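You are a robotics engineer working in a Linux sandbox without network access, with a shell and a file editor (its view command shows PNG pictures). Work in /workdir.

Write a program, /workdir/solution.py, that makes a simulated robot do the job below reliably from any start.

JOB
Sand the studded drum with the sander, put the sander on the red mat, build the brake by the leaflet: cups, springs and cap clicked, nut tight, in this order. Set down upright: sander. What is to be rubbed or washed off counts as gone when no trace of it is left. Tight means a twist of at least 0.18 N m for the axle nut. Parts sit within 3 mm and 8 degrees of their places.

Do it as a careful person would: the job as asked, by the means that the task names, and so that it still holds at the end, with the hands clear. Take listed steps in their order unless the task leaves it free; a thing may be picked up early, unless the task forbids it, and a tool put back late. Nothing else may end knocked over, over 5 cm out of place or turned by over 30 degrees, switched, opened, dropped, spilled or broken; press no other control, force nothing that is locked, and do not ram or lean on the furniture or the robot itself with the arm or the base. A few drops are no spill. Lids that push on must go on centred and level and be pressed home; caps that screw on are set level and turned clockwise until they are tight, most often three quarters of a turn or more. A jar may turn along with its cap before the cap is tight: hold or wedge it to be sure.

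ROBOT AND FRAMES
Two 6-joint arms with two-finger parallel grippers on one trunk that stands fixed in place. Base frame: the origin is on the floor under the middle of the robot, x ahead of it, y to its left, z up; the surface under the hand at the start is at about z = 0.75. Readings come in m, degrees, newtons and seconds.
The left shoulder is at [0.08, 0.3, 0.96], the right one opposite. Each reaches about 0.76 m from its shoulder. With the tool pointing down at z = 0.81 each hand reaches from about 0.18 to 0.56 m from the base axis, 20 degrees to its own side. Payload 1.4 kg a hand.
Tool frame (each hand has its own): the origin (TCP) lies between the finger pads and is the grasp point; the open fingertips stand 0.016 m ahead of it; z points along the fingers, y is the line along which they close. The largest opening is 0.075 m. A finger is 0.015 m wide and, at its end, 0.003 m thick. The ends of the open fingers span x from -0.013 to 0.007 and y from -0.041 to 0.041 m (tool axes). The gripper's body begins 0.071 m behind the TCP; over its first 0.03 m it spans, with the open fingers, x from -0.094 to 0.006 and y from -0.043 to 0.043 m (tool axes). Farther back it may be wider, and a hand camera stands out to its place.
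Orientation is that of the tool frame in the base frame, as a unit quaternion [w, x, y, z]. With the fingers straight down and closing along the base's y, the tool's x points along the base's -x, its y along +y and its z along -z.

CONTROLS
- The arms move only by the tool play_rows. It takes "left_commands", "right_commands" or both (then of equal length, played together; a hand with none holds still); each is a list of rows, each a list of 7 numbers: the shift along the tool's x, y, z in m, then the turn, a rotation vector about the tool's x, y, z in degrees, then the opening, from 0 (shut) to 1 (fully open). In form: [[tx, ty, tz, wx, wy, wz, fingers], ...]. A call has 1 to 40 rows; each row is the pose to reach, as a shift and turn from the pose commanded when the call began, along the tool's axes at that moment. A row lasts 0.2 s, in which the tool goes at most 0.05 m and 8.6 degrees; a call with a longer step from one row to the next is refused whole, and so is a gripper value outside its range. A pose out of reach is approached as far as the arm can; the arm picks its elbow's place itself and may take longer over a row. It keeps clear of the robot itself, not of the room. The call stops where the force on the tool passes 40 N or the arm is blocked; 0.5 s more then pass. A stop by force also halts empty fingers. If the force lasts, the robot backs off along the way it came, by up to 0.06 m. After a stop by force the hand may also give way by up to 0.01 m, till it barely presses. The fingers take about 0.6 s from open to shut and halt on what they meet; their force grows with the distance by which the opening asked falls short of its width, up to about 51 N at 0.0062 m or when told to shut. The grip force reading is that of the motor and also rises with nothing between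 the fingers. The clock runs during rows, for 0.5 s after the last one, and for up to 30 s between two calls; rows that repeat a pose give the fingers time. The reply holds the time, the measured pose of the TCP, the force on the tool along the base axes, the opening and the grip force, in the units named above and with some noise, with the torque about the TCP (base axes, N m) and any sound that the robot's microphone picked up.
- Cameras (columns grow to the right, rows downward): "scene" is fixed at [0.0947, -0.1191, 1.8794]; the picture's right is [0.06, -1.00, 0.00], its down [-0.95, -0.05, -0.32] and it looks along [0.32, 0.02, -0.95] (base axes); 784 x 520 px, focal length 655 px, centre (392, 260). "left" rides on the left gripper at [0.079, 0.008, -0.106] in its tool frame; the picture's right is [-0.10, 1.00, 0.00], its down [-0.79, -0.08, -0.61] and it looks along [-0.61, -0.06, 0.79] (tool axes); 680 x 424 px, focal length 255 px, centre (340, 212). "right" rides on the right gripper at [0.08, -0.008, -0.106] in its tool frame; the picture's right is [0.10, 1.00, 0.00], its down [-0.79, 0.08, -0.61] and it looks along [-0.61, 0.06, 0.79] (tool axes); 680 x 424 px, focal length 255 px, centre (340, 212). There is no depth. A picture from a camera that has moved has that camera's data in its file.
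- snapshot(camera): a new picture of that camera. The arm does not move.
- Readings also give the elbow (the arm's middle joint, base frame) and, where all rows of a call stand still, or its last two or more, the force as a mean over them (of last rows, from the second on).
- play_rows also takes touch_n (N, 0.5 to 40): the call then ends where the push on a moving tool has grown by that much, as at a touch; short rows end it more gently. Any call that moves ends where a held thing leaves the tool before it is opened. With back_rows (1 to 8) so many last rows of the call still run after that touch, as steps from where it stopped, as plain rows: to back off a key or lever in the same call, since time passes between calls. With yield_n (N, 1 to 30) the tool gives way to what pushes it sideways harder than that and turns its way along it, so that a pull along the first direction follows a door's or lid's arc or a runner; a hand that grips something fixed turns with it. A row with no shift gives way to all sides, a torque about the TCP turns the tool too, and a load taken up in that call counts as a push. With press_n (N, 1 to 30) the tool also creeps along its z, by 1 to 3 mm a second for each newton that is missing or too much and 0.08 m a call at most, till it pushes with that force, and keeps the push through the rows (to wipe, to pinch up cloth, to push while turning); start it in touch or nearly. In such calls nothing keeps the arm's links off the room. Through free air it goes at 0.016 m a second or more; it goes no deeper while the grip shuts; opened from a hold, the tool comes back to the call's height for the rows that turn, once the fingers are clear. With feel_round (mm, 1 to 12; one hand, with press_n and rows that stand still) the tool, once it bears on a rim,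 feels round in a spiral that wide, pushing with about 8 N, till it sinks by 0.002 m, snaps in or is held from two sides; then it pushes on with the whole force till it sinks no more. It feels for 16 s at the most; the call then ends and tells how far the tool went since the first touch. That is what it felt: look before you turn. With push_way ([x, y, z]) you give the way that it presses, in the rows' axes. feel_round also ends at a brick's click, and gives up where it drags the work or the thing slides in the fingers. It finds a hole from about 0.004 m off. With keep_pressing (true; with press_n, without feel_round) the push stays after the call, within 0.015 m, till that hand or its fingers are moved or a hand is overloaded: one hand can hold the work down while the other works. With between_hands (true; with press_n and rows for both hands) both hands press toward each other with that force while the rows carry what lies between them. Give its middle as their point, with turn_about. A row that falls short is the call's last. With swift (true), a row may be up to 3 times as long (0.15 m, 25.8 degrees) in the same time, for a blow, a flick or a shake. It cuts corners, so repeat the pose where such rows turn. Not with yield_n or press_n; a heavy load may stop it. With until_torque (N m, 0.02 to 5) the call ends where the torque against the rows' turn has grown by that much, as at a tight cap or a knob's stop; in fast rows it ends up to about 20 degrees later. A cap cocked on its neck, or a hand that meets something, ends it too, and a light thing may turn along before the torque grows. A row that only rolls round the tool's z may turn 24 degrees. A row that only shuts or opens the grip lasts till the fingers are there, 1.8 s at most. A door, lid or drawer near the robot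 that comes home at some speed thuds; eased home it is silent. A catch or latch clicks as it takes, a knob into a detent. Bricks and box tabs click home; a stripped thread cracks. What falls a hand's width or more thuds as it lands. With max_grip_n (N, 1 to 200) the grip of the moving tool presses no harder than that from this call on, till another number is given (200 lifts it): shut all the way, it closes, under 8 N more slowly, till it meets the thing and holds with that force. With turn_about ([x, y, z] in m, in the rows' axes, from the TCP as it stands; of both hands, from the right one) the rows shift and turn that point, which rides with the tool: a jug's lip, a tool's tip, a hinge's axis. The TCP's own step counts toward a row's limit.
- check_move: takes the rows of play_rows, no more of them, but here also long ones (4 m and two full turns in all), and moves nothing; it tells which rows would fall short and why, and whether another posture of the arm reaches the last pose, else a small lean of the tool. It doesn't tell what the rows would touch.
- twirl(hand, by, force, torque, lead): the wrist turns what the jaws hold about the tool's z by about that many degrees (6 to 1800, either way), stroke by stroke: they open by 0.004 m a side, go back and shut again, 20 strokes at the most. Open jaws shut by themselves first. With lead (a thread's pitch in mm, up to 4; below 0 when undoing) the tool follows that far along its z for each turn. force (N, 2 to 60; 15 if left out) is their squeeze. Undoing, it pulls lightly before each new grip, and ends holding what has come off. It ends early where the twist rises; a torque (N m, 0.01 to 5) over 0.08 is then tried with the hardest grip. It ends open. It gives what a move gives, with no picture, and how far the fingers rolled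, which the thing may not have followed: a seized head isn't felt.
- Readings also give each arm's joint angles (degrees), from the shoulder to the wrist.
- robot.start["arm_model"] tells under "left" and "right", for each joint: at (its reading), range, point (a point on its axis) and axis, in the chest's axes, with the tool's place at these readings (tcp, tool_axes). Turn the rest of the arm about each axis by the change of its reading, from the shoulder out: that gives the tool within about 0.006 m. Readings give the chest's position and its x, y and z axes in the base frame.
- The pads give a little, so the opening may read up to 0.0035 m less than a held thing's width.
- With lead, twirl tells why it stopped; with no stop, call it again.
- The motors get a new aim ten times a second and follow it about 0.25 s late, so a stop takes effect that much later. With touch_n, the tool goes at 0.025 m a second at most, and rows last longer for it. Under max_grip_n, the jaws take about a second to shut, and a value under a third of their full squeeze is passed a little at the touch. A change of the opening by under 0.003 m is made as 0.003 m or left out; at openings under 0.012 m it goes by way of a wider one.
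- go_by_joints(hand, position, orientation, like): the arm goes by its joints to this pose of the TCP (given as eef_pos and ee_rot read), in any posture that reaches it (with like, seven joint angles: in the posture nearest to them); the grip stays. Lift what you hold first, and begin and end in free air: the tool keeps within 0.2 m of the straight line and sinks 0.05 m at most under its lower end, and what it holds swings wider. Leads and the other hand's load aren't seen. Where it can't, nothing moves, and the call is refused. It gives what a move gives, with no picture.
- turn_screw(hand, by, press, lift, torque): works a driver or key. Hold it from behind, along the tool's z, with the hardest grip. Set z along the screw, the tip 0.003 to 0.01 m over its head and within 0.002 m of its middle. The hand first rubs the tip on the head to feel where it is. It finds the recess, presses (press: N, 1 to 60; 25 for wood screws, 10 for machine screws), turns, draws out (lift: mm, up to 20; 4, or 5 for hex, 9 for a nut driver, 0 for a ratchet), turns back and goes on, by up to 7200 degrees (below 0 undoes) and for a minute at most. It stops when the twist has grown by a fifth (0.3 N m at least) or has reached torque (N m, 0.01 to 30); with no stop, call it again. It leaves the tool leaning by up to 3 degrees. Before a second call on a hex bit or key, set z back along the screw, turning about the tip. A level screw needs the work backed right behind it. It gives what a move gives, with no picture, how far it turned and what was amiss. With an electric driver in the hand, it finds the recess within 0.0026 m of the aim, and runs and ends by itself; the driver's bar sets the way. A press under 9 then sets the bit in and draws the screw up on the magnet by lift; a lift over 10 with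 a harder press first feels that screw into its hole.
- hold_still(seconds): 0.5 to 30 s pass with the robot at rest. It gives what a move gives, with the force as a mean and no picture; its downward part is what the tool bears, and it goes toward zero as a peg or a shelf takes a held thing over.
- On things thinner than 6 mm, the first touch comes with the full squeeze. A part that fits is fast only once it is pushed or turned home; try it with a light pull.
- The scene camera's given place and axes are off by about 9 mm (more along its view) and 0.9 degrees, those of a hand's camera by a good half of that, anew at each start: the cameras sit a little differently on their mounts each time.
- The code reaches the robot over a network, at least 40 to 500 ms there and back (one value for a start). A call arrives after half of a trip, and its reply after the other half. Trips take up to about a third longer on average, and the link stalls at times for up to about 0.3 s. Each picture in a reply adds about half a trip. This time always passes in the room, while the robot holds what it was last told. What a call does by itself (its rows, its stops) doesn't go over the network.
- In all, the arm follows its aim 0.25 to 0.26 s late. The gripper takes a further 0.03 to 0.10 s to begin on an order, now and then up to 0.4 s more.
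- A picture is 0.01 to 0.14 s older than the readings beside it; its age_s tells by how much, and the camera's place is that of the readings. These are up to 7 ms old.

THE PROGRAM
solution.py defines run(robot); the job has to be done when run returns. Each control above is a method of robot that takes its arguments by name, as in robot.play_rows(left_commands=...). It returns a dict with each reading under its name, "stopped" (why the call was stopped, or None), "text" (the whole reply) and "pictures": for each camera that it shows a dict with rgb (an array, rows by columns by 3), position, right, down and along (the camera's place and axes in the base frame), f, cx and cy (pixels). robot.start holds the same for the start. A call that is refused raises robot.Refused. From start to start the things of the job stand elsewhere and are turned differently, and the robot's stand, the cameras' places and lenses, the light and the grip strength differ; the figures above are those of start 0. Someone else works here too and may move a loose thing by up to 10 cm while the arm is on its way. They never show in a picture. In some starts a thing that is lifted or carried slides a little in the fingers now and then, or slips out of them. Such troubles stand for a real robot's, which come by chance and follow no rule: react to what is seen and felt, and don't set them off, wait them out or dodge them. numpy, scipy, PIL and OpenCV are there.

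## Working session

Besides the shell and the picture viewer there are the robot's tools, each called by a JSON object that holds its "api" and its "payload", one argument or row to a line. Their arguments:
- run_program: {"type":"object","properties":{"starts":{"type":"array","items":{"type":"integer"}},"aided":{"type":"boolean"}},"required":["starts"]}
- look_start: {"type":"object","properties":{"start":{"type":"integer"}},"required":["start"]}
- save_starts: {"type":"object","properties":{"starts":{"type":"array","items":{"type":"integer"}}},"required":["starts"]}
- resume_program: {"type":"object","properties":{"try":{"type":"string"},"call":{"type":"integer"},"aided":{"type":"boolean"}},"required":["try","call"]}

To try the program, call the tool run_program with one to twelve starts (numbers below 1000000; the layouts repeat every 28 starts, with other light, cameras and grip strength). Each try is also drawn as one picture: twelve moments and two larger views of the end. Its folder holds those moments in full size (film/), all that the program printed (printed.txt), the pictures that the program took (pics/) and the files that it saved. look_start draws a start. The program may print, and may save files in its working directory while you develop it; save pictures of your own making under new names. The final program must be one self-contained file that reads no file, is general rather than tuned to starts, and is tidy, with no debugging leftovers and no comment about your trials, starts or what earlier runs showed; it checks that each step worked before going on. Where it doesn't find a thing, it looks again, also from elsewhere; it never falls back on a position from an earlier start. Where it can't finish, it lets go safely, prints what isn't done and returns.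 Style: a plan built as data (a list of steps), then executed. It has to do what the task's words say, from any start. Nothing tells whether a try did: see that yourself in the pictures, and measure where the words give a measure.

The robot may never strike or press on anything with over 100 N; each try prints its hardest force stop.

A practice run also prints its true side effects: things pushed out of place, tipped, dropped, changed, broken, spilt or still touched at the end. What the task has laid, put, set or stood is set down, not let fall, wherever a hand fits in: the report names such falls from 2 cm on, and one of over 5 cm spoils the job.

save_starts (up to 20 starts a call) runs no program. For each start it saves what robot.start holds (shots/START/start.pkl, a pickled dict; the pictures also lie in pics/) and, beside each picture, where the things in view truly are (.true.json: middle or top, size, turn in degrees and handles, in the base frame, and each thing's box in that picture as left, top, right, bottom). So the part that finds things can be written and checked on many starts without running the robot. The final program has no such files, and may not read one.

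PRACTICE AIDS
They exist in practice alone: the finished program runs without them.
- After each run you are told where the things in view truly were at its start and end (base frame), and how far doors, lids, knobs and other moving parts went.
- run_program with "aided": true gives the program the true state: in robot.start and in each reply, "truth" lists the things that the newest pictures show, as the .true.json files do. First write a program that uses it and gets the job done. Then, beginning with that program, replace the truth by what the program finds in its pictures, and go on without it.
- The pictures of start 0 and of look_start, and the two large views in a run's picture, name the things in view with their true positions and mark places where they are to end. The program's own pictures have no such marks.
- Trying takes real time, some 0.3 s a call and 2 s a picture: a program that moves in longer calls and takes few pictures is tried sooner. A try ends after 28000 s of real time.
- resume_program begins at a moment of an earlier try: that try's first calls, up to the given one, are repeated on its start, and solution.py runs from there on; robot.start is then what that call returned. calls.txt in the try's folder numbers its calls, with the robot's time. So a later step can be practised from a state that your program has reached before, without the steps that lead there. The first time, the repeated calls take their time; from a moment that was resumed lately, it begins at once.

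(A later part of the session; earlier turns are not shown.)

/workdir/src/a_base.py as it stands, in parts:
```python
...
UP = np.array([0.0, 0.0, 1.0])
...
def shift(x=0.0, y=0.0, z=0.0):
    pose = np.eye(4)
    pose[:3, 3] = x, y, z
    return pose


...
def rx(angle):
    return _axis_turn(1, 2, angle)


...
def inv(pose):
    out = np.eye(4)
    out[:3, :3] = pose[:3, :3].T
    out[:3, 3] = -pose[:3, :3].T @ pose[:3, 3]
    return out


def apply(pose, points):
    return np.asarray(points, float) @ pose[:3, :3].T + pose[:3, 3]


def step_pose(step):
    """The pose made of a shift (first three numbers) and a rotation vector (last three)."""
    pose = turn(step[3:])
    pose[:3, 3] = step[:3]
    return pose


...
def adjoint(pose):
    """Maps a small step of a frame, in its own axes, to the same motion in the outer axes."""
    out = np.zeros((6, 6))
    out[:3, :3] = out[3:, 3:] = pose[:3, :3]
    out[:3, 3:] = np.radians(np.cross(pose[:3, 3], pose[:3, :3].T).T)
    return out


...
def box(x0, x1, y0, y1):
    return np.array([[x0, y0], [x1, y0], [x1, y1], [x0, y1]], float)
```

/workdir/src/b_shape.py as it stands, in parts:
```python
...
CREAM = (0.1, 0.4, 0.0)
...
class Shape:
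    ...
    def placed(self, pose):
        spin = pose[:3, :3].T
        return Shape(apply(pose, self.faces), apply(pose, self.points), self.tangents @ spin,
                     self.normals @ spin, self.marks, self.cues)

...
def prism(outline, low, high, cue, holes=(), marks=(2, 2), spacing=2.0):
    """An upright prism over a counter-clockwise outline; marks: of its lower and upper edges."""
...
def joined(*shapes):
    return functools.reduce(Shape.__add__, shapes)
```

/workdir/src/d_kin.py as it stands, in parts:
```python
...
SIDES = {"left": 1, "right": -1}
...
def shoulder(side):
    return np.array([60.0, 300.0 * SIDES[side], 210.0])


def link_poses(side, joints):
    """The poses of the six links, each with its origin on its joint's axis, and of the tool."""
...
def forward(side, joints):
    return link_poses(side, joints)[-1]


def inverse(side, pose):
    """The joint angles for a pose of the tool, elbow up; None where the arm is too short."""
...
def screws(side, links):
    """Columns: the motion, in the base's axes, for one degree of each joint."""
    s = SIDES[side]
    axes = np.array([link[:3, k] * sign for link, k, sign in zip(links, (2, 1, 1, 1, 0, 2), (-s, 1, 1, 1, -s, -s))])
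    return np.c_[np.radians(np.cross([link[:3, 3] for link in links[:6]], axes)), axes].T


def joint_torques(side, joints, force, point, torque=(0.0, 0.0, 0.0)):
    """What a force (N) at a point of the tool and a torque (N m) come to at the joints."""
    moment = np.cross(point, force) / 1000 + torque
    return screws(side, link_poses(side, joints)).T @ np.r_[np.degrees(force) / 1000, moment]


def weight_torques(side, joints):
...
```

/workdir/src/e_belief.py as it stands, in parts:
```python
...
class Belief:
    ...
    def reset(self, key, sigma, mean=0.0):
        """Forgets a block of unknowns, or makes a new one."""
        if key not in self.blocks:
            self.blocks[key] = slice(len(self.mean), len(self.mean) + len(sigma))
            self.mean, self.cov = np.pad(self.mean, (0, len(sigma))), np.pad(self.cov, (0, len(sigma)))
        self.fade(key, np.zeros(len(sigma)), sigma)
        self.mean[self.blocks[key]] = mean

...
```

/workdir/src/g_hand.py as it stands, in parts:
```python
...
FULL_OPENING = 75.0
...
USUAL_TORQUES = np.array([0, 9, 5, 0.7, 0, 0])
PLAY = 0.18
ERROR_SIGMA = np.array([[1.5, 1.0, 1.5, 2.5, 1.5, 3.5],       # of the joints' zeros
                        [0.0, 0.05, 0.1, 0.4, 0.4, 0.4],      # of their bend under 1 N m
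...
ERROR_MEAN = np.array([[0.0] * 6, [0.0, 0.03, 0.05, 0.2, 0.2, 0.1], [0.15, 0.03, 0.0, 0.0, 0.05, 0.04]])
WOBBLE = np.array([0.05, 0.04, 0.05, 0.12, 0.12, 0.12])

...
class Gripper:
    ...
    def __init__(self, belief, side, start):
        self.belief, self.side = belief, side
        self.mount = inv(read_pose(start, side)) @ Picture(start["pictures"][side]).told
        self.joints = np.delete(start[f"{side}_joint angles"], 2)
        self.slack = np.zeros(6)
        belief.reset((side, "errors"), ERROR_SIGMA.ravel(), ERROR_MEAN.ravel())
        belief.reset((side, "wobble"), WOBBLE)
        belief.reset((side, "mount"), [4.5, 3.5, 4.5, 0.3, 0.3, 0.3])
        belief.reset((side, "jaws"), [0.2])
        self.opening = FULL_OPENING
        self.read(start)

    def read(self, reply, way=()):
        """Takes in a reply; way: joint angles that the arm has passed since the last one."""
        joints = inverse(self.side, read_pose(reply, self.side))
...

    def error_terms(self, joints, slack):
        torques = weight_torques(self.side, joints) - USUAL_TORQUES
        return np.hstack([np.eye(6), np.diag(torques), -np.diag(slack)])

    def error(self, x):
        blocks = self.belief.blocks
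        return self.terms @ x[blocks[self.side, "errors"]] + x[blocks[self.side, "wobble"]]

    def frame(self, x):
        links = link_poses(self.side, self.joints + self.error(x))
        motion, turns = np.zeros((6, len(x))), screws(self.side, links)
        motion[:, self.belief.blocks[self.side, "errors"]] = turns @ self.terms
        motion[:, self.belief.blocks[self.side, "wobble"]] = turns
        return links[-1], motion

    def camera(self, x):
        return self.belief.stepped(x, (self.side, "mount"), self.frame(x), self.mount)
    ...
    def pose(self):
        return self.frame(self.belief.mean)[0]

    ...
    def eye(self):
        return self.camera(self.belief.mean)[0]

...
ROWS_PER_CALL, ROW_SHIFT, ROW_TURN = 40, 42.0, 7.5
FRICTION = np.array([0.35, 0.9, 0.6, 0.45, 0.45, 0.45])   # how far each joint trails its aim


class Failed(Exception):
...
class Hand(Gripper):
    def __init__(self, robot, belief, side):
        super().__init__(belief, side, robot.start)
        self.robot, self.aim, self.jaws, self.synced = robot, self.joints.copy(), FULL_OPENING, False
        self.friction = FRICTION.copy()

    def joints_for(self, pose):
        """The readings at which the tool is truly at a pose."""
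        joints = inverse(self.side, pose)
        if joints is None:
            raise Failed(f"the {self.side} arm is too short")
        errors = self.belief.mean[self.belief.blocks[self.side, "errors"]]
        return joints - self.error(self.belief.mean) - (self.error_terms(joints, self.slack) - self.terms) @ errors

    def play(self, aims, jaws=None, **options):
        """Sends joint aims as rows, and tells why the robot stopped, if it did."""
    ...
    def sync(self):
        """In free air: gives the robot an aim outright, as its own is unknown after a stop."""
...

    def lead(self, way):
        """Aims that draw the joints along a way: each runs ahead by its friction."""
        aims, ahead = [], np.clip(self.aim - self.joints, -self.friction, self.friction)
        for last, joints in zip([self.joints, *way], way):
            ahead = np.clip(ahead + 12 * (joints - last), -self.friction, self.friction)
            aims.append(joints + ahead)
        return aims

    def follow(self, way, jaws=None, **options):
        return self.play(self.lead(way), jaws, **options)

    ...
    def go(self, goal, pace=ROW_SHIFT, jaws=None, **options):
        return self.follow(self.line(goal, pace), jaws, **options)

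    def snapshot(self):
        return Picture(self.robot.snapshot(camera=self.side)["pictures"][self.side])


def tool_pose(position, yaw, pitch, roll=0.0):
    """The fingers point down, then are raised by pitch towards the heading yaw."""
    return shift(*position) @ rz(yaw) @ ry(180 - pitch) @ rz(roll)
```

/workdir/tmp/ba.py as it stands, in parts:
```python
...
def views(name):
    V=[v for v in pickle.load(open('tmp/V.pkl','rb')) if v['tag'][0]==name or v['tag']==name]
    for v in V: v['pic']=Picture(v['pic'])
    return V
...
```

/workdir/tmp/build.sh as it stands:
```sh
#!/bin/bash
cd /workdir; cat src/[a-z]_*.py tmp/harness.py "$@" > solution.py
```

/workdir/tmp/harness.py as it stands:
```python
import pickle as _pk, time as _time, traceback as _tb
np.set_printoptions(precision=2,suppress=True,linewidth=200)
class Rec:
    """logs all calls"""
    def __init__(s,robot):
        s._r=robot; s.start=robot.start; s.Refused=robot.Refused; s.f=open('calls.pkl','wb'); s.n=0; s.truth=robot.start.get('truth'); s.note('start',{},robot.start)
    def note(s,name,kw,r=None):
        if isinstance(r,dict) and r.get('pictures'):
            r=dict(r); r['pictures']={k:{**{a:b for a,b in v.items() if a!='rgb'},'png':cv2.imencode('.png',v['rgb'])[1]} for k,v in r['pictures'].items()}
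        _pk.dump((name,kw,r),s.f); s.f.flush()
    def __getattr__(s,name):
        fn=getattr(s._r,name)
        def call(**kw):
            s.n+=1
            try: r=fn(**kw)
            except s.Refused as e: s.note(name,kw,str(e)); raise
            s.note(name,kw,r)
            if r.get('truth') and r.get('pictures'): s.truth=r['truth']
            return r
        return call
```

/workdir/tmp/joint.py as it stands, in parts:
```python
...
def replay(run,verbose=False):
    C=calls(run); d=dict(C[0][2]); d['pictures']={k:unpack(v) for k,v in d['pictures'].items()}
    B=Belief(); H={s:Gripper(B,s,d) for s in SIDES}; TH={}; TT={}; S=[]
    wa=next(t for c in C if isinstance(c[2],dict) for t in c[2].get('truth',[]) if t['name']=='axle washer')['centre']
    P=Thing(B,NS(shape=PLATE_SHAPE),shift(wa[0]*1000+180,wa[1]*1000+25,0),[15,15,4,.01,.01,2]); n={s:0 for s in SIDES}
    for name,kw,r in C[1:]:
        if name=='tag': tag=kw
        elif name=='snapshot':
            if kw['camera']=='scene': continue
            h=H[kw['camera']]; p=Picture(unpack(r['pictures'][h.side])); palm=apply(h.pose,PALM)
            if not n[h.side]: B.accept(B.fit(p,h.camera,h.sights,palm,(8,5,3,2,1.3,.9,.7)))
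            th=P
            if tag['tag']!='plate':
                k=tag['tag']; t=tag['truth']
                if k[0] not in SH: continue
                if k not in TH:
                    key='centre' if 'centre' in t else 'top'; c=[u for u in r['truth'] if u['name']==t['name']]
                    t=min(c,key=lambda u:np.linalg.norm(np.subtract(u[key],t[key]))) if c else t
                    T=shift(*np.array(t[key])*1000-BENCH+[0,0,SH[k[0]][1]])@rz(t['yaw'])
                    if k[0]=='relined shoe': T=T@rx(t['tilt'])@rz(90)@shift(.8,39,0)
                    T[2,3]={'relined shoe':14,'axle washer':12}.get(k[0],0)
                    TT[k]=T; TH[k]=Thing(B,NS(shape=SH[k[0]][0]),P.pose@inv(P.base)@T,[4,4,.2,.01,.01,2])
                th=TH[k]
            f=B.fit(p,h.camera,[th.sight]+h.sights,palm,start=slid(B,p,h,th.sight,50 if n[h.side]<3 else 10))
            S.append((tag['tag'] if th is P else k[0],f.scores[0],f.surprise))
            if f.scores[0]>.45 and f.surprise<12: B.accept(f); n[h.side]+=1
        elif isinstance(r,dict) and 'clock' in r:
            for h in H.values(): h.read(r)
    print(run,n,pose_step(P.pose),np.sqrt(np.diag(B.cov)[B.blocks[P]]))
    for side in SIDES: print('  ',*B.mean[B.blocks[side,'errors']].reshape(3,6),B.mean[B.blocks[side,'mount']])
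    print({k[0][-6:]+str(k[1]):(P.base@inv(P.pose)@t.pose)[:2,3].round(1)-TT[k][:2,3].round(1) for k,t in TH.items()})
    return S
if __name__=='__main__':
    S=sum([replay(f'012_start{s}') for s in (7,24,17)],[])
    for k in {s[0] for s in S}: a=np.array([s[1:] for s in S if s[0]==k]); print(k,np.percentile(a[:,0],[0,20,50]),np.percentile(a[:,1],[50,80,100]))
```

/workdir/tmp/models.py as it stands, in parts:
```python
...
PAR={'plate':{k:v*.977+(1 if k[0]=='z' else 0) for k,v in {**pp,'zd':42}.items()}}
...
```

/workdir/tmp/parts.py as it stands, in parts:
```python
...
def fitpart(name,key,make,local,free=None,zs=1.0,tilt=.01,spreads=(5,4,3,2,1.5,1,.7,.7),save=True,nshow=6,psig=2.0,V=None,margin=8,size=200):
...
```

```bash
cd /workdir; export OMP_NUM_THREADS=1; sed -i 's/P.pose@inv(P.base)@T,\[4,4,.2,.01,.01,2\])/T,[.4,.4,.2,.01,.01,.5])/; s/wa\[1\]\*1000+25,0),\[15,15,4,.01,.01,2\]/wa[1]*1000+35,0),[3,3,6,.01,.01,.05]/; s/50 if n\[h.side\]<3 else 10/50 if n[h.side]<3 else 24/; s/f.surprise<12/f.surprise<20/' tmp/joint.py
cat > tmp/joint2.py <<'E'
import joint,sys,io,contextlib
from joint import *
def trial(label,starts=(7,24,17)):
    b=io.StringIO()
    with contextlib.redirect_stdout(b): S=sum([replay(f'012_start{s}') for s in starts],[])
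    a=np.array([s[1:] for s in S]); pl=np.array([s[0]=='plate' for s in S])
    print(label,'score',a[pl,0].mean().round(3),a[~pl,0].mean().round(3),'surp2',(a[pl,1]**2).mean().round(1),(a[~pl,1]**2).mean().round(2),[l.split('[')[1][:23] for l in b.getvalue().split('\n') if l.startswith('012')],flush=True)
    return b.getvalue()
base=PLATE_SHAPE
if __name__=='__main__':
  for k in map(float,sys.argv[1:]):
    S=np.diag([k,k,k,1.]); joint.PLATE_SHAPE=base.placed(shift(z=DECK)@S@shift(z=-DECK)); t=trial(('plate',k))
  print('\n'.join(l for l in t.split('\n') if l[:2]=='  '))
E
python tmp/joint2.py 1 1.005 & python tmp/joint2.py 1.015 1.01; wait
```

```text
('plate', 1.015) score 0.65 0.725 surp2 5.9 11.38 ['545.61  68.98  -2.61   ', '545.73  69.64  -3.54   ', '545.45 -29.36  -1.88  -']
('plate', 1.0) score 0.651 0.725 surp2 4.1 10.21 ['543.59  68.81   0.37   ', '543.66  69.48  -0.41   ', '543.37 -29.31   1.16  -']
('plate', 1.01) score 0.65 0.725 surp2 5.0 10.91 ['544.93  68.91  -1.63   ', '545.04  69.59  -2.49   ', '544.76 -29.34  -0.87  -']
   [ 1.   -0.17  0.05  0.24  1.83 -2.25] [ 0.    0.04 -0.04  0.65  0.22  0.01] [ 0.16  0.03 -0.   -0.    0.06  0.06] [-2.18  4.17  4.81 -0.14  0.14 -0.52]
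   [-0.53  0.63 -0.85  1.51 -0.81 -3.18] [ 0.   -0.01  0.09  0.66 -0.45 -0.09] [ 0.12  0.01 -0.02  0.    0.06  0.1 ] [ 1.46 -5.15  6.12  0.32 -0.38 -0.64]
   [ 1.39 -0.36  0.44 -0.15  3.19 -0.35] [0.   0.07 0.02 0.63 0.8  0.1 ] [ 0.14  0.03 -0.   -0.    0.09  0.05] [-5.7  -0.94  7.92 -0.08 -0.33 -0.37]
   [ 0.63  0.72 -1.    1.71  2.47 -0.7 ] [ 0.    0.03  0.07  0.66 -0.41 -0.06] [ 0.19  0.07 -0.03  0.01  0.13  0.07] [-5.38  3.44 -2.42  0.03  0.36  0.77]
   [ 0.72 -0.39  0.35  0.02  1.22 -2.17] [ 0.    0.07 -0.01  0.77  0.48  0.1 ] [0.17 0.03 0.01 0.02 0.06 0.01] [ 4.56 -2.42  4.   -0.25 -0.17  0.14]
   [ 0.25  1.36 -2.01  3.01  1.76  0.27] [ 0.   -0.01  0.04  0.98 -0.95 -0.13] [ 0.21  0.04 -0.01  0.01  0.09  0.06] [ 2.16 -5.35  0.03  0.21 -0.19 -0.08]
('plate', 1.005) score 0.65 0.725 surp2 4.4 10.51 ['544.25  68.85  -0.62   ', '544.35  69.54  -1.45   ', '544.07 -29.33   0.15  -']
   [ 1.02 -0.17  0.04  0.25  1.84 -2.26] [ 0.    0.04 -0.05  0.65  0.22  0.01] [ 0.16  0.03 -0.   -0.    0.05  0.05] [-2.24  4.08  4.9  -0.15  0.14 -0.54]
   [-0.51  0.64 -0.89  1.54 -0.8  -3.18] [ 0.   -0.01  0.08  0.67 -0.46 -0.1 ] [ 0.12  0.01 -0.02  0.01  0.07  0.09] [ 1.41 -5.11  6.19  0.33 -0.38 -0.63]
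   [ 1.4  -0.36  0.43 -0.13  3.2  -0.35] [0.   0.07 0.01 0.65 0.81 0.1 ] [ 0.14  0.03  0.   -0.    0.09  0.05] [-5.75 -1.02  7.99 -0.1  -0.32 -0.39]
   [ 0.65  0.74 -1.03  1.73  2.48 -0.69] [ 0.    0.03  0.06  0.66 -0.43 -0.06] [ 0.2   0.07 -0.03  0.01  0.14  0.07] [-5.44  3.47 -2.35  0.04  0.37  0.78]
   [ 0.74 -0.38  0.32  0.03  1.23 -2.17] [ 0.    0.07 -0.02  0.77  0.46  0.09] [0.16 0.03 0.01 0.02 0.06 0.01] [ 4.51 -2.46  4.05 -0.26 -0.16  0.13]
   [ 0.27  1.37 -2.03  3.02  1.77  0.27] [ 0.   -0.    0.03  0.98 -0.98 -0.13] [ 0.21  0.04 -0.01  0.01  0.09  0.05] [ 2.1  -5.3   0.11  0.22 -0.18 -0.06]
```

```bash
cd /workdir; export OMP_NUM_THREADS=1; cat > tmp/joint3.py <<'E'
import joint,sys,tools
from joint2 import *
mode=sys.argv[1]
class G2(Gripper):
    all=[]
    def __init__(s,B,side,d):
        super().__init__(B,side,d); G2.all.append(s)
        B.reset((side,'base'),np.array([3,3,3,.4,.4,.001])*(1 if 'b' in mode else 1e-4)); B.reset((side,'tool'),np.array([3,3,3,1,1,.001])*(1 if 't' in mode else 1e-4))
        B.reset((side,'links'),np.array([2,2,2.])*(1 if 'l' in mode else 1e-4)); B.reset((side,'gain'),np.array([.01]*6)*(1 if 'g' in mode else 1e-4))
    def frame(s,x):
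        bl=s.belief.blocks; dq=s.joints-[0,40,100,20,90,0]
        L=link_poses(s.side,s.joints+s.error(x)+dq*x[bl[s.side,'gain']]); M=np.zeros((6,len(x))); t=screws(s.side,L)
        M[:,bl[s.side,'errors']]=t@s.terms; M[:,bl[s.side,'wobble']]=t; M[:,bl[s.side,'gain']]=t*dq
        A=np.array([L[k][:3,2] for k in (1,2,3)]).T; M[:3,bl[s.side,'links']]=A
        S=shift(*shoulder(s.side)); M[:,bl[s.side,'base']]=adjoint(S)
        T=S@step_pose(x[bl[s.side,'base']])@inv(S)@shift(*A@x[bl[s.side,'links']])@L[-1]
        M[:,bl[s.side,'tool']]=adjoint(T)
        return T@step_pose(x[bl[s.side,'tool']]),M
joint.Gripper=G2
trial(mode)
for g in sorted(G2.all,key=lambda g:g.side):
    print(g.side[0],*g.belief.mean[g.belief.blocks[g.side,'errors']].reshape(3,6)[:2],*[g.belief.mean[g.belief.blocks[g.side,k]]*(100 if k=='gain' else 1) for k in ('base','tool','links','gain') if k[0] in mode])
E
(python tmp/joint3.py b; python tmp/joint3.py t) > tmp/o1 & (python tmp/joint3.py g; python tmp/joint3.py l) >tmp/o2; wait; cat tmp/o1 tmp/o2
```

```text
b score 0.651 0.727 surp2 2.6 3.45 ['545.66  69.72  -0.08  -', '545.79  70.06  -0.01  -', '545.59 -29.38   0.96  -']
l [ 0.61  0.57  0.16  0.22  1.81 -2.26] [ 0.    0.04 -0.02  0.6   0.71  0.07] [ 0.58 -2.67 -0.72 -0.18 -0.86 -0.  ]
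l [ 0.92 -0.1   0.24 -0.21  3.29 -0.54] [0.   0.04 0.03 0.61 0.7  0.11] [-0.93 -3.64  0.82 -0.23 -0.   -0.  ]
l [ 0.49  0.52  0.17 -0.1   1.19 -2.1 ] [ 0.    0.05 -0.01  0.68  0.83  0.11] [-0.74 -1.45  0.44 -0.15 -0.69 -0.  ]
r [-0.31  0.33  0.5   1.28 -0.92 -2.96] [0.   0.04 0.08 0.48 0.72 0.14] [ 6.92  1.69  0.29 -0.05 -0.61 -0.  ]
r [ 0.79  0.65  0.17  1.34  2.36 -0.49] [0.   0.04 0.03 0.54 0.75 0.1 ] [ 5.32  1.64  0.94  0.06 -0.58  0.  ]
r [0.59 0.36 0.26 2.69 1.73 0.45] [ 0.    0.08 -0.01  0.69  0.73  0.17] [10.61  0.49 -1.38  0.11 -0.64  0.  ]
t score 0.651 0.725 surp2 3.2 9.94 ['543.72  68.88   0.38   ', '543.91  69.48  -0.45   ', '543.66 -29.26   1.15  -']
l [ 0.98 -0.1   0.03  0.21  1.79 -2.07] [ 0.    0.04 -0.05  0.61  0.18 -0.01] [-0.37 -0.41  0.06 -0.33  0.03  0.  ]
l [ 1.41 -0.28  0.47 -0.23  3.16 -0.1 ] [ 0.    0.06 -0.    0.58  0.78  0.11] [-0.89  0.05  0.1  -0.27  0.02  0.  ]
l [ 0.67 -0.32  0.41 -0.19  1.16 -2.04] [ 0.    0.06 -0.02  0.65  0.26  0.09] [-0.43 -0.55 -0.35 -0.3   0.19  0.  ]
r [-0.53  0.63 -0.7   1.2  -0.78 -3.35] [ 0.   -0.01  0.09  0.51 -0.83 -0.12] [-0.36  0.5  -0.09 -0.11  0.51 -0.  ]
r [ 0.6   0.84 -0.91  1.45  2.41 -0.48] [ 0.    0.01  0.08  0.49 -0.7  -0.08] [-0.79  0.39 -0.26  0.33  0.31 -0.  ]
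r [ 0.26  1.49 -1.9   2.72  1.79  0.05] [ 0.   -0.02  0.05  0.79 -1.4  -0.16] [-0.75  0.4  -0.65 -0.14  0.35 -0.  ]
g score 0.651 0.725 surp2 3.4 6.7 ['544.83  69.27   0.56   ', '544.54  69.8   -0.47   ', '544.77 -29.91   1.87  -']
l [ 1.04  0.1  -0.2   0.31  1.83 -2.3 ] [ 0.   -0.03  0.06  0.54  0.24  0.02] [-0.47  1.27  0.55  0.28 -0.04 -0.13]
l [ 1.37 -0.26  0.35 -0.09  3.18 -0.34] [0.   0.03 0.07 0.45 0.71 0.11] [ 0.18  0.6   0.16 -0.2   0.06 -0.01]
l [ 0.77 -0.18  0.05  0.14  1.23 -2.18] [ 0.    0.03 -0.02  0.71  0.3   0.08] [-0.17  0.82  0.36  0.22 -0.22  0.07]
r [-0.05  0.97 -1.43  2.   -0.78 -3.22] [ 0.    0.15  0.17  0.5  -0.16 -0.16] [-1.44 -0.41  1.41  0.37 -0.6  -0.2 ]
r [ 1.01  1.12 -1.51  2.15  2.49 -0.69] [ 0.    0.12  0.21  0.47  0.   -0.08] [-1.06  0.48  1.57  0.45 -0.35  0.02]
r [ 0.67  1.96 -2.78  3.61  1.75  0.28] [ 0.    0.16  0.24  0.8  -0.17 -0.13] [-2.21  0.65  2.42  1.   -0.32 -0.41]
l score 0.651 0.725 surp2 3.0 8.81 ['544.96  69.76   0.34  -', '544.72  70.44  -0.47   ', '544.75 -28.1    1.53  -']
l [ 0.96 -0.1   0.09  0.16  1.8  -2.28] [ 0.    0.04 -0.05  0.52  0.17  0.01] [ 0.34  0.61 -0.51]
l [ 1.35 -0.21  0.35 -0.23  3.16 -0.36] [ 0.    0.07 -0.02  0.52  0.78  0.12] [-0.32  0.41 -1.12]
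l [ 0.66 -0.14  0.07  0.    1.19 -2.18] [ 0.    0.06 -0.08  0.71  0.49  0.06] [-0.42 -0.2  -1.01]
r [-0.5   0.36 -0.06  1.2  -0.8  -3.23] [ 0.    0.03  0.15  0.24 -0.34  0.01] [ 2.2   2.82 -0.9 ]
r [ 0.67  0.59 -0.31  1.33  2.48 -0.71] [ 0.    0.05  0.11  0.24 -0.36  0.02] [ 1.7   2.83 -1.69]
r [ 0.3   0.67 -0.62  2.55  1.75  0.25] [ 0.    0.05  0.15  0.47 -0.84 -0.01] [ 3.01  4.25 -0.22]
```

```bash
cd /workdir; export OMP_NUM_THREADS=1; python - <<'E'
s=open('src/g_hand.py').read()
a=s.index('ERROR_SIGMA ='); b=s.index('WOBBLE =')
s=s[:a]+'''ERROR_SIGMA = np.array([[1.0, 0.8, 0.8, 1.5, 1.8, 2.2],       # of the joints' zeros
                        [0.0, 0.03, 0.04, 0.15, 0.15, 0.2],   # of their bend under 1 N m
                        [0.04, 0.03, 0.02, 0.02, 0.04, 0.04]])  # of their backlash
ERROR_MEAN = np.array([[0.0] * 6, [0.0, 0.045, 0.03, 0.6, 0.7, 0.3], [0.16, 0.04, 0.0, 0.0, 0.07, 0.06]])
'''+s[b:]
s=s.replace('''        belief.reset((side, "wobble"), WOBBLE)
''','''        belief.reset((side, "wobble"), WOBBLE)
        belief.reset((side, "foot"), [4.0, 3.0, 2.0, 0.3, 0.5, 0.0])
''')
s=s.replace('''        return links[-1], motion

''','''        motion[:, self.belief.blocks[self.side, "foot"]] = adjoint(shift(*shoulder(self.side)))
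        return self.foot(x) @ links[-1], motion

    def foot(self, x):
        place = shift(*shoulder(self.side))
        return place @ step_pose(x[self.belief.blocks[self.side, "foot"]]) @ inv(place)

''')
s=s.replace('''        joints = inverse(self.side, pose)
        if joints is None:
            raise''','''        joints = inverse(self.side, inv(self.foot(self.belief.mean)) @ pose)
        if joints is None:
            raise''')
open('src/g_hand.py','w').write(s)
E
cat > tmp/j4.py <<'E'
import joint,sys
from joint2 import *
for k in map(float,sys.argv[1:]):
    S=np.diag([k,k,k,1.]); joint.PLATE_SHAPE=base.placed(shift(z=DECK)@S@shift(z=-DECK)); t=trial(('plate',k))
E
python tmp/j4.py 1 1.005 & python tmp/j4.py .995 .99; wait
```

```text
('plate', 1.0) score 0.651 0.726 surp2 2.7 3.29 ['545.59  69.73  -0.08  -', '545.71  70.05  -0.01  -', '545.58 -29.37   0.87  -']
('plate', 0.995) score 0.651 0.726 surp2 2.6 3.19 ['544.89  69.66   0.86  -', '544.98  70.01   0.98  -', '544.86 -29.39   1.84  -']
('plate', 1.005) score 0.651 0.727 surp2 3.0 3.48 ['546.29  69.78  -1.04  -', '546.46  70.08  -1.    -', '546.3  -29.36  -0.06  -']
('plate', 0.99) score 0.651 0.727 surp2 2.8 3.16 ['544.18  69.6    1.82  -', '544.25  69.97   1.99  -', '544.14 -29.4    2.79  -']
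```

```bash
cd /workdir; export OMP_NUM_THREADS=1; python - <<'E'
import sys; sys.path.insert(0,'tmp')
from parts import *
V=views('return spring'); 
def rack(p,a=None):
    g=p.get; s=prism(box(-g('a'),g('a'),-g('b'),g('b')),0,g('h'),CREAM)
    for c in (-30,30):
        for k in (-1,1): s=s+prism(box(*sorted([c+k*g('i'),c+k*g('o')]),-g('b'),g('b')),g('h'),g('t'),CREAM,marks=(0,2))
    return s
PAR['rack']=dict(a=44,b=16,h=11,i=5.7,o=9.5,t=14)
V=[v for v in V if v['run'].endswith('24') and v['truth']['yaw']==-140 or v['run'].endswith('t7') and v['tag'][1]==12]
for v in V: v['T']=shift(615,263,-3); v['tag']='r'
R=fitpart('','rack',rack,np.eye(4),V=V,zs=2,psig=.6,nshow=3,size=400,save=False,spreads=(3,2,1.5,1,.7,.7))
cv2.imwrite('tmp/m1.png',R)
E
```

```text
rack {'a': 44.85, 'b': 15.89, 'h': 10.53, 'i': 6.01, 'o': 9.95, 't': 13.97} score [0.55 0.63 0.73] z [0.6 1. ]
```

View /workdir/tmp/m1.png

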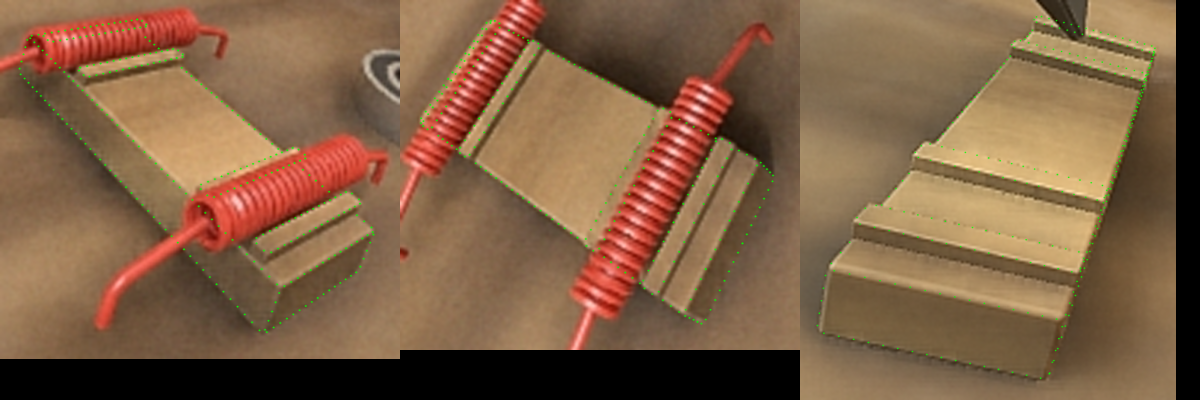

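```bash
cd /workdir; export OMP_NUM_THREADS=1; cat >> src/f_parts.py <<'E'
RACK_SHAPE = joined(prism(box(-45, 45, -16, 16), 0, 10.7, CREAM),
                    *(prism(box(x - 2, x + 2, -16, 16), 10.7, 14, CREAM, marks=(0, 2)) for x in (-38, -22, 22, 38)))
STAND_SHAPE = prism(box(-22, 22, -20, 20), 0, 3, CREAM) + prism(box(-22, 22, -10, 10), 3, 12, CREAM, marks=(0, 2))


E
python - <<'E'
s=open('src/g_hand.py').read()
s=s.replace('''        self.opening = FULL_OPENING
        self.read(start)
''','''        self.opening = FULL_OPENING
        self.weight, self.bears = 0.0, np.zeros(3)   # of the load, and where on the tool it hangs
        self.push = np.zeros(3)                      # the force that the tool is to put on what it touches
        self.read(start)
''')
s=s.replace('''        torques = weight_torques(self.side, joints) - USUAL_TORQUES
''','''        torques = weight_torques(self.side, joints) + self.burden(joints) - USUAL_TORQUES
''')
s=s.replace('''    def error_terms(self''','''    def burden(self, joints):
        """The torques on the joints from the load and from the push."""
        point = apply(forward(self.side, joints), self.bears)
        return joint_torques(self.side, joints, -self.weight * UP - self.push, point)

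    def error_terms(self''')
s=s.replace('''FRICTION = np.array([0.35, 0.9, 0.6, 0.45, 0.45, 0.45])   # how far each joint trails its aim
''','''FRICTION = np.array([0.35, 0.9, 0.6, 0.45, 0.45, 0.45])          # how far each joint trails its aim
STIFFNESS = np.array([1.4, 1.4, 1.4, 0.175, 0.175, 0.175])       # N m for each degree that it trails
''')
a=s.index('    def lead(self'); b=s.index('    def follow(')
s=s[:a]+'''    def lead(self, way):
        """Aims that draw the joints along a way: each runs ahead by its friction and by its burden."""
        aims = []
        for last, joints in zip([self.joints, *way], way):
            self.ahead = np.clip(self.ahead + 6 * (joints - last), -FRICTION, FRICTION)
            aims.append(joints + self.ahead + self.bias - self.burden(joints) / STIFFNESS)
        return aims

'''+s[b:]
s=s.replace("        self.friction = FRICTION.copy()\n","        self.ahead, self.bias, self.held = np.zeros(6), np.zeros(6), None\n").replace("self.friction","FRICTION")
s=s.replace('''    def snapshot(self):''','''    def settle(self, goal, point=(0, 0, 0), tolerance=(1.0, 1.0), tries=6):
        """Brings a point of the tool to where a pose has it, within tolerances sideways and in height."""
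        for attempt in range(tries + 1):
            miss = apply(goal, point) - apply(self.pose, point)
            off = np.hypot(*miss[:2]) / tolerance[0], abs(miss[2]) / tolerance[1]
            if max(off) < 1 or attempt == tries:
                return max(off)
            target = self.joints_for(goal)
            error = target - self.joints
            self.ahead = np.clip(np.where(error * self.ahead < 0, 0.4 * self.ahead, self.ahead) + 3 * error, -FRICTION, FRICTION)
            self.bias += np.where(np.abs(self.ahead) == FRICTION, 0.3 * error.clip(-1, 1), 0)
            self.play([target + self.ahead + self.bias - self.burden(target) / STIFFNESS])

    def snapshot(self):''')
open('src/g_hand.py','w').write(s)
E
cat > tmp/run6.py <<'E'
def run(robot):
    robot=Rec(robot); B=Belief(); H={s:Hand(robot,B,s) for s in SIDES}
    rng=np.random.default_rng(1)
    for h in H.values(): h.go(shift(z=90)@h.pose); h.sync()
    h=H['left']; base=tool_pose([600,330,120],0,30); h.go(base)
    for k in range(14):
        g=shift(*rng.normal(size=3)*10)@base@rx(rng.normal()*10); h.go(shift(z=15)@g); h.go(g,5); o=[]
        for i in range(9):
            m=g[:3,3]-h.pose[:3,3]; o.append(f'{np.hypot(*m[:2]):.1f}/{m[2]:.1f}')
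            robot.note('t',dict(k=k,i=i,q=h.joints.copy(),aim=h.aim.copy(),target=h.joints_for(g)))
            h.settle(g,tolerance=(.01,.01),tries=1)
        print(*o,h.bias)
E
tmp/build.sh tmp/run6.py
```

```text
(no output)
```

{"api": "run_program", "payload": {
  "starts": [7,24]
}}

```text
start 7: the program ran to its end; ended at 156 s after 159 calls; force stops 0; side effects: none; picture: runs/013_start7/film.png
truly, at the start (base frame, m): sander middle [0.37, -0.052, 0.768], turned -5.0 degrees; studded drum middle [0.547, -0.283, 0.798], turned -92.0 degrees; red mat top [0.36, -0.27, 0.755], turned -90.0 degrees; wheel cylinder middle [0.516, 0.245, 0.763], turned 56.0 degrees; relined shoe middle [0.45, 0.443, 0.764], turned 104.0 degrees; wheel bearing middle [0.601, 0.178, 0.756], turned 94.0 degrees; relined shoe middle [0.415, 0.173, 0.764], turned 165.0 degrees; wheel bearing middle [0.323, 0.175, 0.756], turned 84.0 degrees; spacer tube middle [0.652, -0.104, 0.772], turned 76.0 degrees; axle washer middle [0.365, 0.035, 0.763], turned -90.0 degrees; hold-down cup middle [0.354, 0.423, 0.756], turned -5.0 degrees; hold-down cup middle [0.321, 0.264, 0.756], turned 78.0 degrees; return spring middle [0.585, 0.27, 0.762], turned -90.0 degrees; return spring middle [0.645, 0.27, 0.762], turned -90.0 degrees; axle nut middle [0.525, -0.121, 0.756], turned 42.0 degrees; dust cap middle [0.713, 0.447, 0.765], turned 67.0 degrees
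truly, at the end (base frame, m): sander middle [0.37, -0.052, 0.768], turned -5.0 degrees; studded drum middle [0.547, -0.283, 0.798], turned -92.0 degrees; red mat top [0.36, -0.27, 0.755], turned -90.0 degrees; wheel cylinder middle [0.516, 0.245, 0.763], turned 56.0 degrees; relined shoe middle [0.45, 0.443, 0.764], turned 104.0 degrees; wheel bearing middle [0.601, 0.178, 0.756], turned 94.0 degrees; relined shoe middle [0.415, 0.173, 0.764], turned 165.0 degrees; wheel bearing middle [0.323, 0.175, 0.756], turned 84.0 degrees; spacer tube middle [0.652, -0.104, 0.772], turned 76.0 degrees; axle washer middle [0.365, 0.035, 0.763], turned -90.0 degrees; hold-down cup middle [0.354, 0.423, 0.756], turned -5.0 degrees; hold-down cup middle [0.321, 0.264, 0.756], turned 78.0 degrees; return spring middle [0.585, 0.27, 0.762], turned -90.0 degrees; return spring middle [0.645, 0.27, 0.762], turned -90.0 degrees; axle nut middle [0.525, -0.121, 0.756], turned 42.0 degrees; dust cap middle [0.713, 0.447, 0.765], turned 67.0 degrees
1.9/0.5 0.8/0.7 0.5/-0.4 1.9/4.1 1.1/1.9 0.4/-0.6 0.6/2.6 0.1/-0.2 0.2/-0.1 [ 0.    0.03 -0.41  0.21  0.07 -0.13]
2.5/1.6 2.8/-1.7 1.0/2.9 1.4/1.6 1.0/1.2 1.4/-1.4 1.3/-0.5 0.9/0.3 0.5/0.6 [ 0.06 -0.03 -0.38  0.09  0.03 -0.05]
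1.6/-1.1 0.8/0.6 1.6/-2.7 0.9/-1.6 2.3/3.0 1.0/-0.6 1.7/-0.5 1.8/2.4 0.4/0.3 [ 0.06 -0.06 -0.31 -0.22  0.12 -0.09]
0.9/-0.8 2.1/-2.2 2.5/-2.3 2.5/0.9 2.9/-2.9 2.6/-1.0 1.9/-1.1 0.8/1.3 2.5/1.5 [ 0.09  0.17 -0.22 -0.07  0.08 -0.09]
2.7/0.5 2.0/0.9 2.3/3.8 1.4/1.2 2.9/-2.2 1.7/1.1 0.4/1.5 0.2/0.8 2.2/0.4 [ 0.1   0.06 -0.3   0.09  0.08 -0.04]
3.0/2.0 1.9/0.0 2.8/2.2 1.6/-0.7 0.5/-0.1 0.4/-0.1 0.4/0.2 1.1/0.2 0.9/0.2 [ 0.07  0.13 -0.46  0.07 -0.02 -0.02]
1.8/-0.6 1.3/-0.9 1.7/0.4 2.6/1.0 1.0/1.0 2.0/0.4 1.6/0.7 2.6/0.4 2.5/0.1 [-0.08 -0.03 -0.18 -0.15  0.06  0.03]
0.2/-0.5 0.2/3.6 2.8/-4.5 2.4/6.2 0.5/1.1 1.2/-1.4 2.9/-0.7 2.8/-0.4 0.9/-0.2 [ 0.11 -0.03 -0.34  0.1   0.29  0.06]
1.4/-1.5 1.6/1.4 1.2/1.1 1.0/-0.4 0.8/-0.1 0.8/-0.4 0.6/0.9 0.6/0.8 1.6/-1.0 [ 0.11 -0.1  -0.01 -0.01 -0.08  0.04]
3.8/-0.0 2.5/1.6 1.7/1.0 1.4/-2.2 1.9/3.7 1.3/-1.2 0.7/2.3 1.0/0.4 0.8/0.1 [ 0.06 -0.15 -0.1  -0.    0.11  0.04]
2.3/-1.7 1.1/-0.7 1.9/-1.4 0.7/-0.1 0.6/0.1 1.1/-0.2 1.0/0.9 0.4/1.3 1.1/0.7 [ 0.01  0.11 -0.15 -0.04  0.11  0.07]
2.2/0.3 1.6/3.1 2.8/2.6 1.8/2.6 0.7/1.8 0.7/2.1 0.5/0.5 0.7/0.1 0.4/0.4 [-0.02 -0.39 -0.01 -0.13  0.04  0.07]
0.9/-3.6 0.6/-0.4 1.2/-1.7 1.8/4.8 2.0/-3.6 1.1/-1.9 0.6/0.2 0.3/-0.2 0.2/-0.1 [ 0.01 -0.1   0.05 -0.19  0.04  0.07]
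2.7/-0.4 1.5/0.3 1.6/0.2 0.5/0.3 0.6/0.1 0.2/-0.4 0.3/0.7 0.3/0.4 0.2/-1.6 [-0.04  0.01  0.16 -0.14  0.03  0.04]

start 24: the program ran to its end; ended at 134 s after 159 calls; force stops 0; side effects: none; picture: runs/013_start24/film.png
truly, at the start (base frame, m): sander middle [0.343, -0.138, 0.768], turned -103.0 degrees; studded drum middle [0.55, -0.166, 0.798], turned 51.0 degrees; red mat top [0.36, -0.27, 0.755], turned -90.0 degrees; wheel cylinder middle [0.366, 0.378, 0.763], turned 72.0 degrees; relined shoe middle [0.484, 0.415, 0.764], turned 77.0 degrees; wheel bearing middle [0.345, 0.108, 0.756], turned -36.0 degrees; relined shoe middle [0.422, 0.275, 0.764], turned -97.0 degrees; wheel bearing middle [0.406, 0.184, 0.756], turned 49.0 degrees; spacer tube middle [0.425, 0.061, 0.772], turned -174.0 degrees; axle washer middle [0.365, 0.035, 0.763], turned -90.0 degrees; hold-down cup middle [0.533, 0.488, 0.756], turned -8.0 degrees; hold-down cup middle [0.375, 0.44, 0.756], turned -128.0 degrees; return spring middle [0.653, 0.217, 0.754], turned -140.0 degrees; return spring middle [0.625, 0.376, 0.754], turned -17.0 degrees; axle nut middle [0.384, -0.025, 0.756], turned -144.0 degrees; dust cap middle [0.639, 0.47, 0.765], turned 4.0 degrees
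truly, at the end (base frame, m): sander middle [0.343, -0.138, 0.768], turned -103.0 degrees; studded drum middle [0.55, -0.166, 0.798], turned 51.0 degrees; red mat top [0.36, -0.27, 0.755], turned -90.0 degrees; wheel cylinder middle [0.366, 0.378, 0.763], turned 72.0 degrees; relined shoe middle [0.484, 0.415, 0.764], turned 77.0 degrees; wheel bearing middle [0.345, 0.108, 0.756], turned -36.0 degrees; relined shoe middle [0.422, 0.275, 0.764], turned -97.0 degrees; wheel bearing middle [0.406, 0.184, 0.756], turned 49.0 degrees; spacer tube middle [0.425, 0.061, 0.772], turned -174.0 degrees; axle washer middle [0.365, 0.035, 0.763], turned -90.0 degrees; hold-down cup middle [0.533, 0.488, 0.756], turned -8.0 degrees; hold-down cup middle [0.375, 0.44, 0.756], turned -128.0 degrees; return spring middle [0.653, 0.217, 0.754], turned -140.0 degrees; return spring middle [0.625, 0.376, 0.754], turned -17.0 degrees; axle nut middle [0.384, -0.025, 0.756], turned -144.0 degrees; dust cap middle [0.639, 0.47, 0.765], turned 4.0 degrees
2.0/-0.7 0.9/1.4 2.0/4.9 0.3/-1.2 0.4/0.1 1.2/2.0 0.3/0.7 0.4/0.5 0.3/0.2 [-0.01 -0.16 -0.16 -0.04  0.02 -0.01]
1.3/-1.7 0.9/0.2 0.4/1.2 2.1/-3.5 1.2/-2.0 1.0/2.7 1.3/-1.9 1.4/-1.9 0.2/-0.1 [ 0.01 -0.09  0.26 -0.35  0.03 -0.03]
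0.9/1.8 0.5/1.8 0.5/0.5 0.3/1.5 0.4/1.9 0.9/-0.1 0.5/-0.3 1.4/-0.6 0.6/-0.9 [ 0.01 -0.16 -0.14  0.19  0.01  0.  ]
1.7/-2.4 2.1/2.6 1.9/1.8 1.9/0.9 0.5/0.8 1.0/1.3 0.2/0.4 0.2/1.0 0.1/0.8 [ 0.02 -0.28 -0.12  0.01 -0.02 -0.07]
1.7/0.4 2.5/-0.9 2.4/-0.6 2.3/-0.6 1.0/-0.8 0.9/0.1 1.0/0.3 0.7/0.1 0.7/0.2 [ 0.   -0.24 -0.11 -0.13 -0.02 -0.13]
0.9/-0.8 0.8/-1.8 0.6/-1.9 1.1/-1.7 0.8/-0.8 0.4/3.5 0.7/-1.3 0.9/-0.6 0.7/-0.3 [ 0.01  0.12 -0.37  0.32 -0.02 -0.09]
2.7/-1.4 1.1/0.2 1.0/-0.7 0.6/-0.2 0.2/-0.1 0.2/-0.3 0.4/-0.3 0.3/-0.5 0.4/0.3 [-0.07  0.16 -0.08 -0.11  0.07 -0.05]
1.2/1.2 0.7/4.1 0.8/3.4 0.5/0.1 0.5/-0.0 0.8/0.1 1.2/1.0 0.6/1.0 1.3/0.1 [-0.04 -0.28  0.23 -0.36 -0.03  0.03]
0.9/-1.2 0.7/-0.1 1.6/-1.2 1.2/-1.3 2.6/3.1 2.6/2.5 1.4/-0.4 1.1/-1.8 0.2/1.4 [ 0.   -0.17  0.07 -0.29 -0.03 -0.  ]
1.3/-1.2 1.2/1.1 1.0/0.2 1.4/-0.0 1.1/-0.3 0.9/-0.2 0.7/0.3 0.4/0.0 1.5/-0.1 [-0.02 -0.06 -0.13 -0.17 -0.03 -0.02]
1.6/-3.3 0.4/1.9 0.6/3.4 1.4/-0.2 1.3/-0.4 0.4/-0.0 0.8/0.5 0.7/0.8 0.8/-0.2 [ 0.05 -0.17  0.04 -0.2   0.01 -0.06]
2.0/-0.2 2.5/0.1 2.0/0.1 0.7/1.7 1.9/-1.2 1.6/0.2 1.8/0.6 1.4/0.6 1.2/0.5 [-0.02 -0.14  0.04 -0.38  0.01 -0.12]
0.0/0.9 0.2/0.6 0.2/-0.2 0.3/-0.1 0.3/-0.1 0.4/-1.3 0.9/3.0 1.8/-4.4 1.3/-2.8 [-0.02 -0.14  0.18 -0.32 -0.   -0.14]
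1.2/-0.9 1.4/1.6 2.3/1.4 1.5/-1.4 0.8/-1.3 1.1/2.2 1.7/-2.2 1.2/1.4 0.4/0.6 [ 0.04 -0.11 -0.03 -0.15  0.01 -0.09]
```

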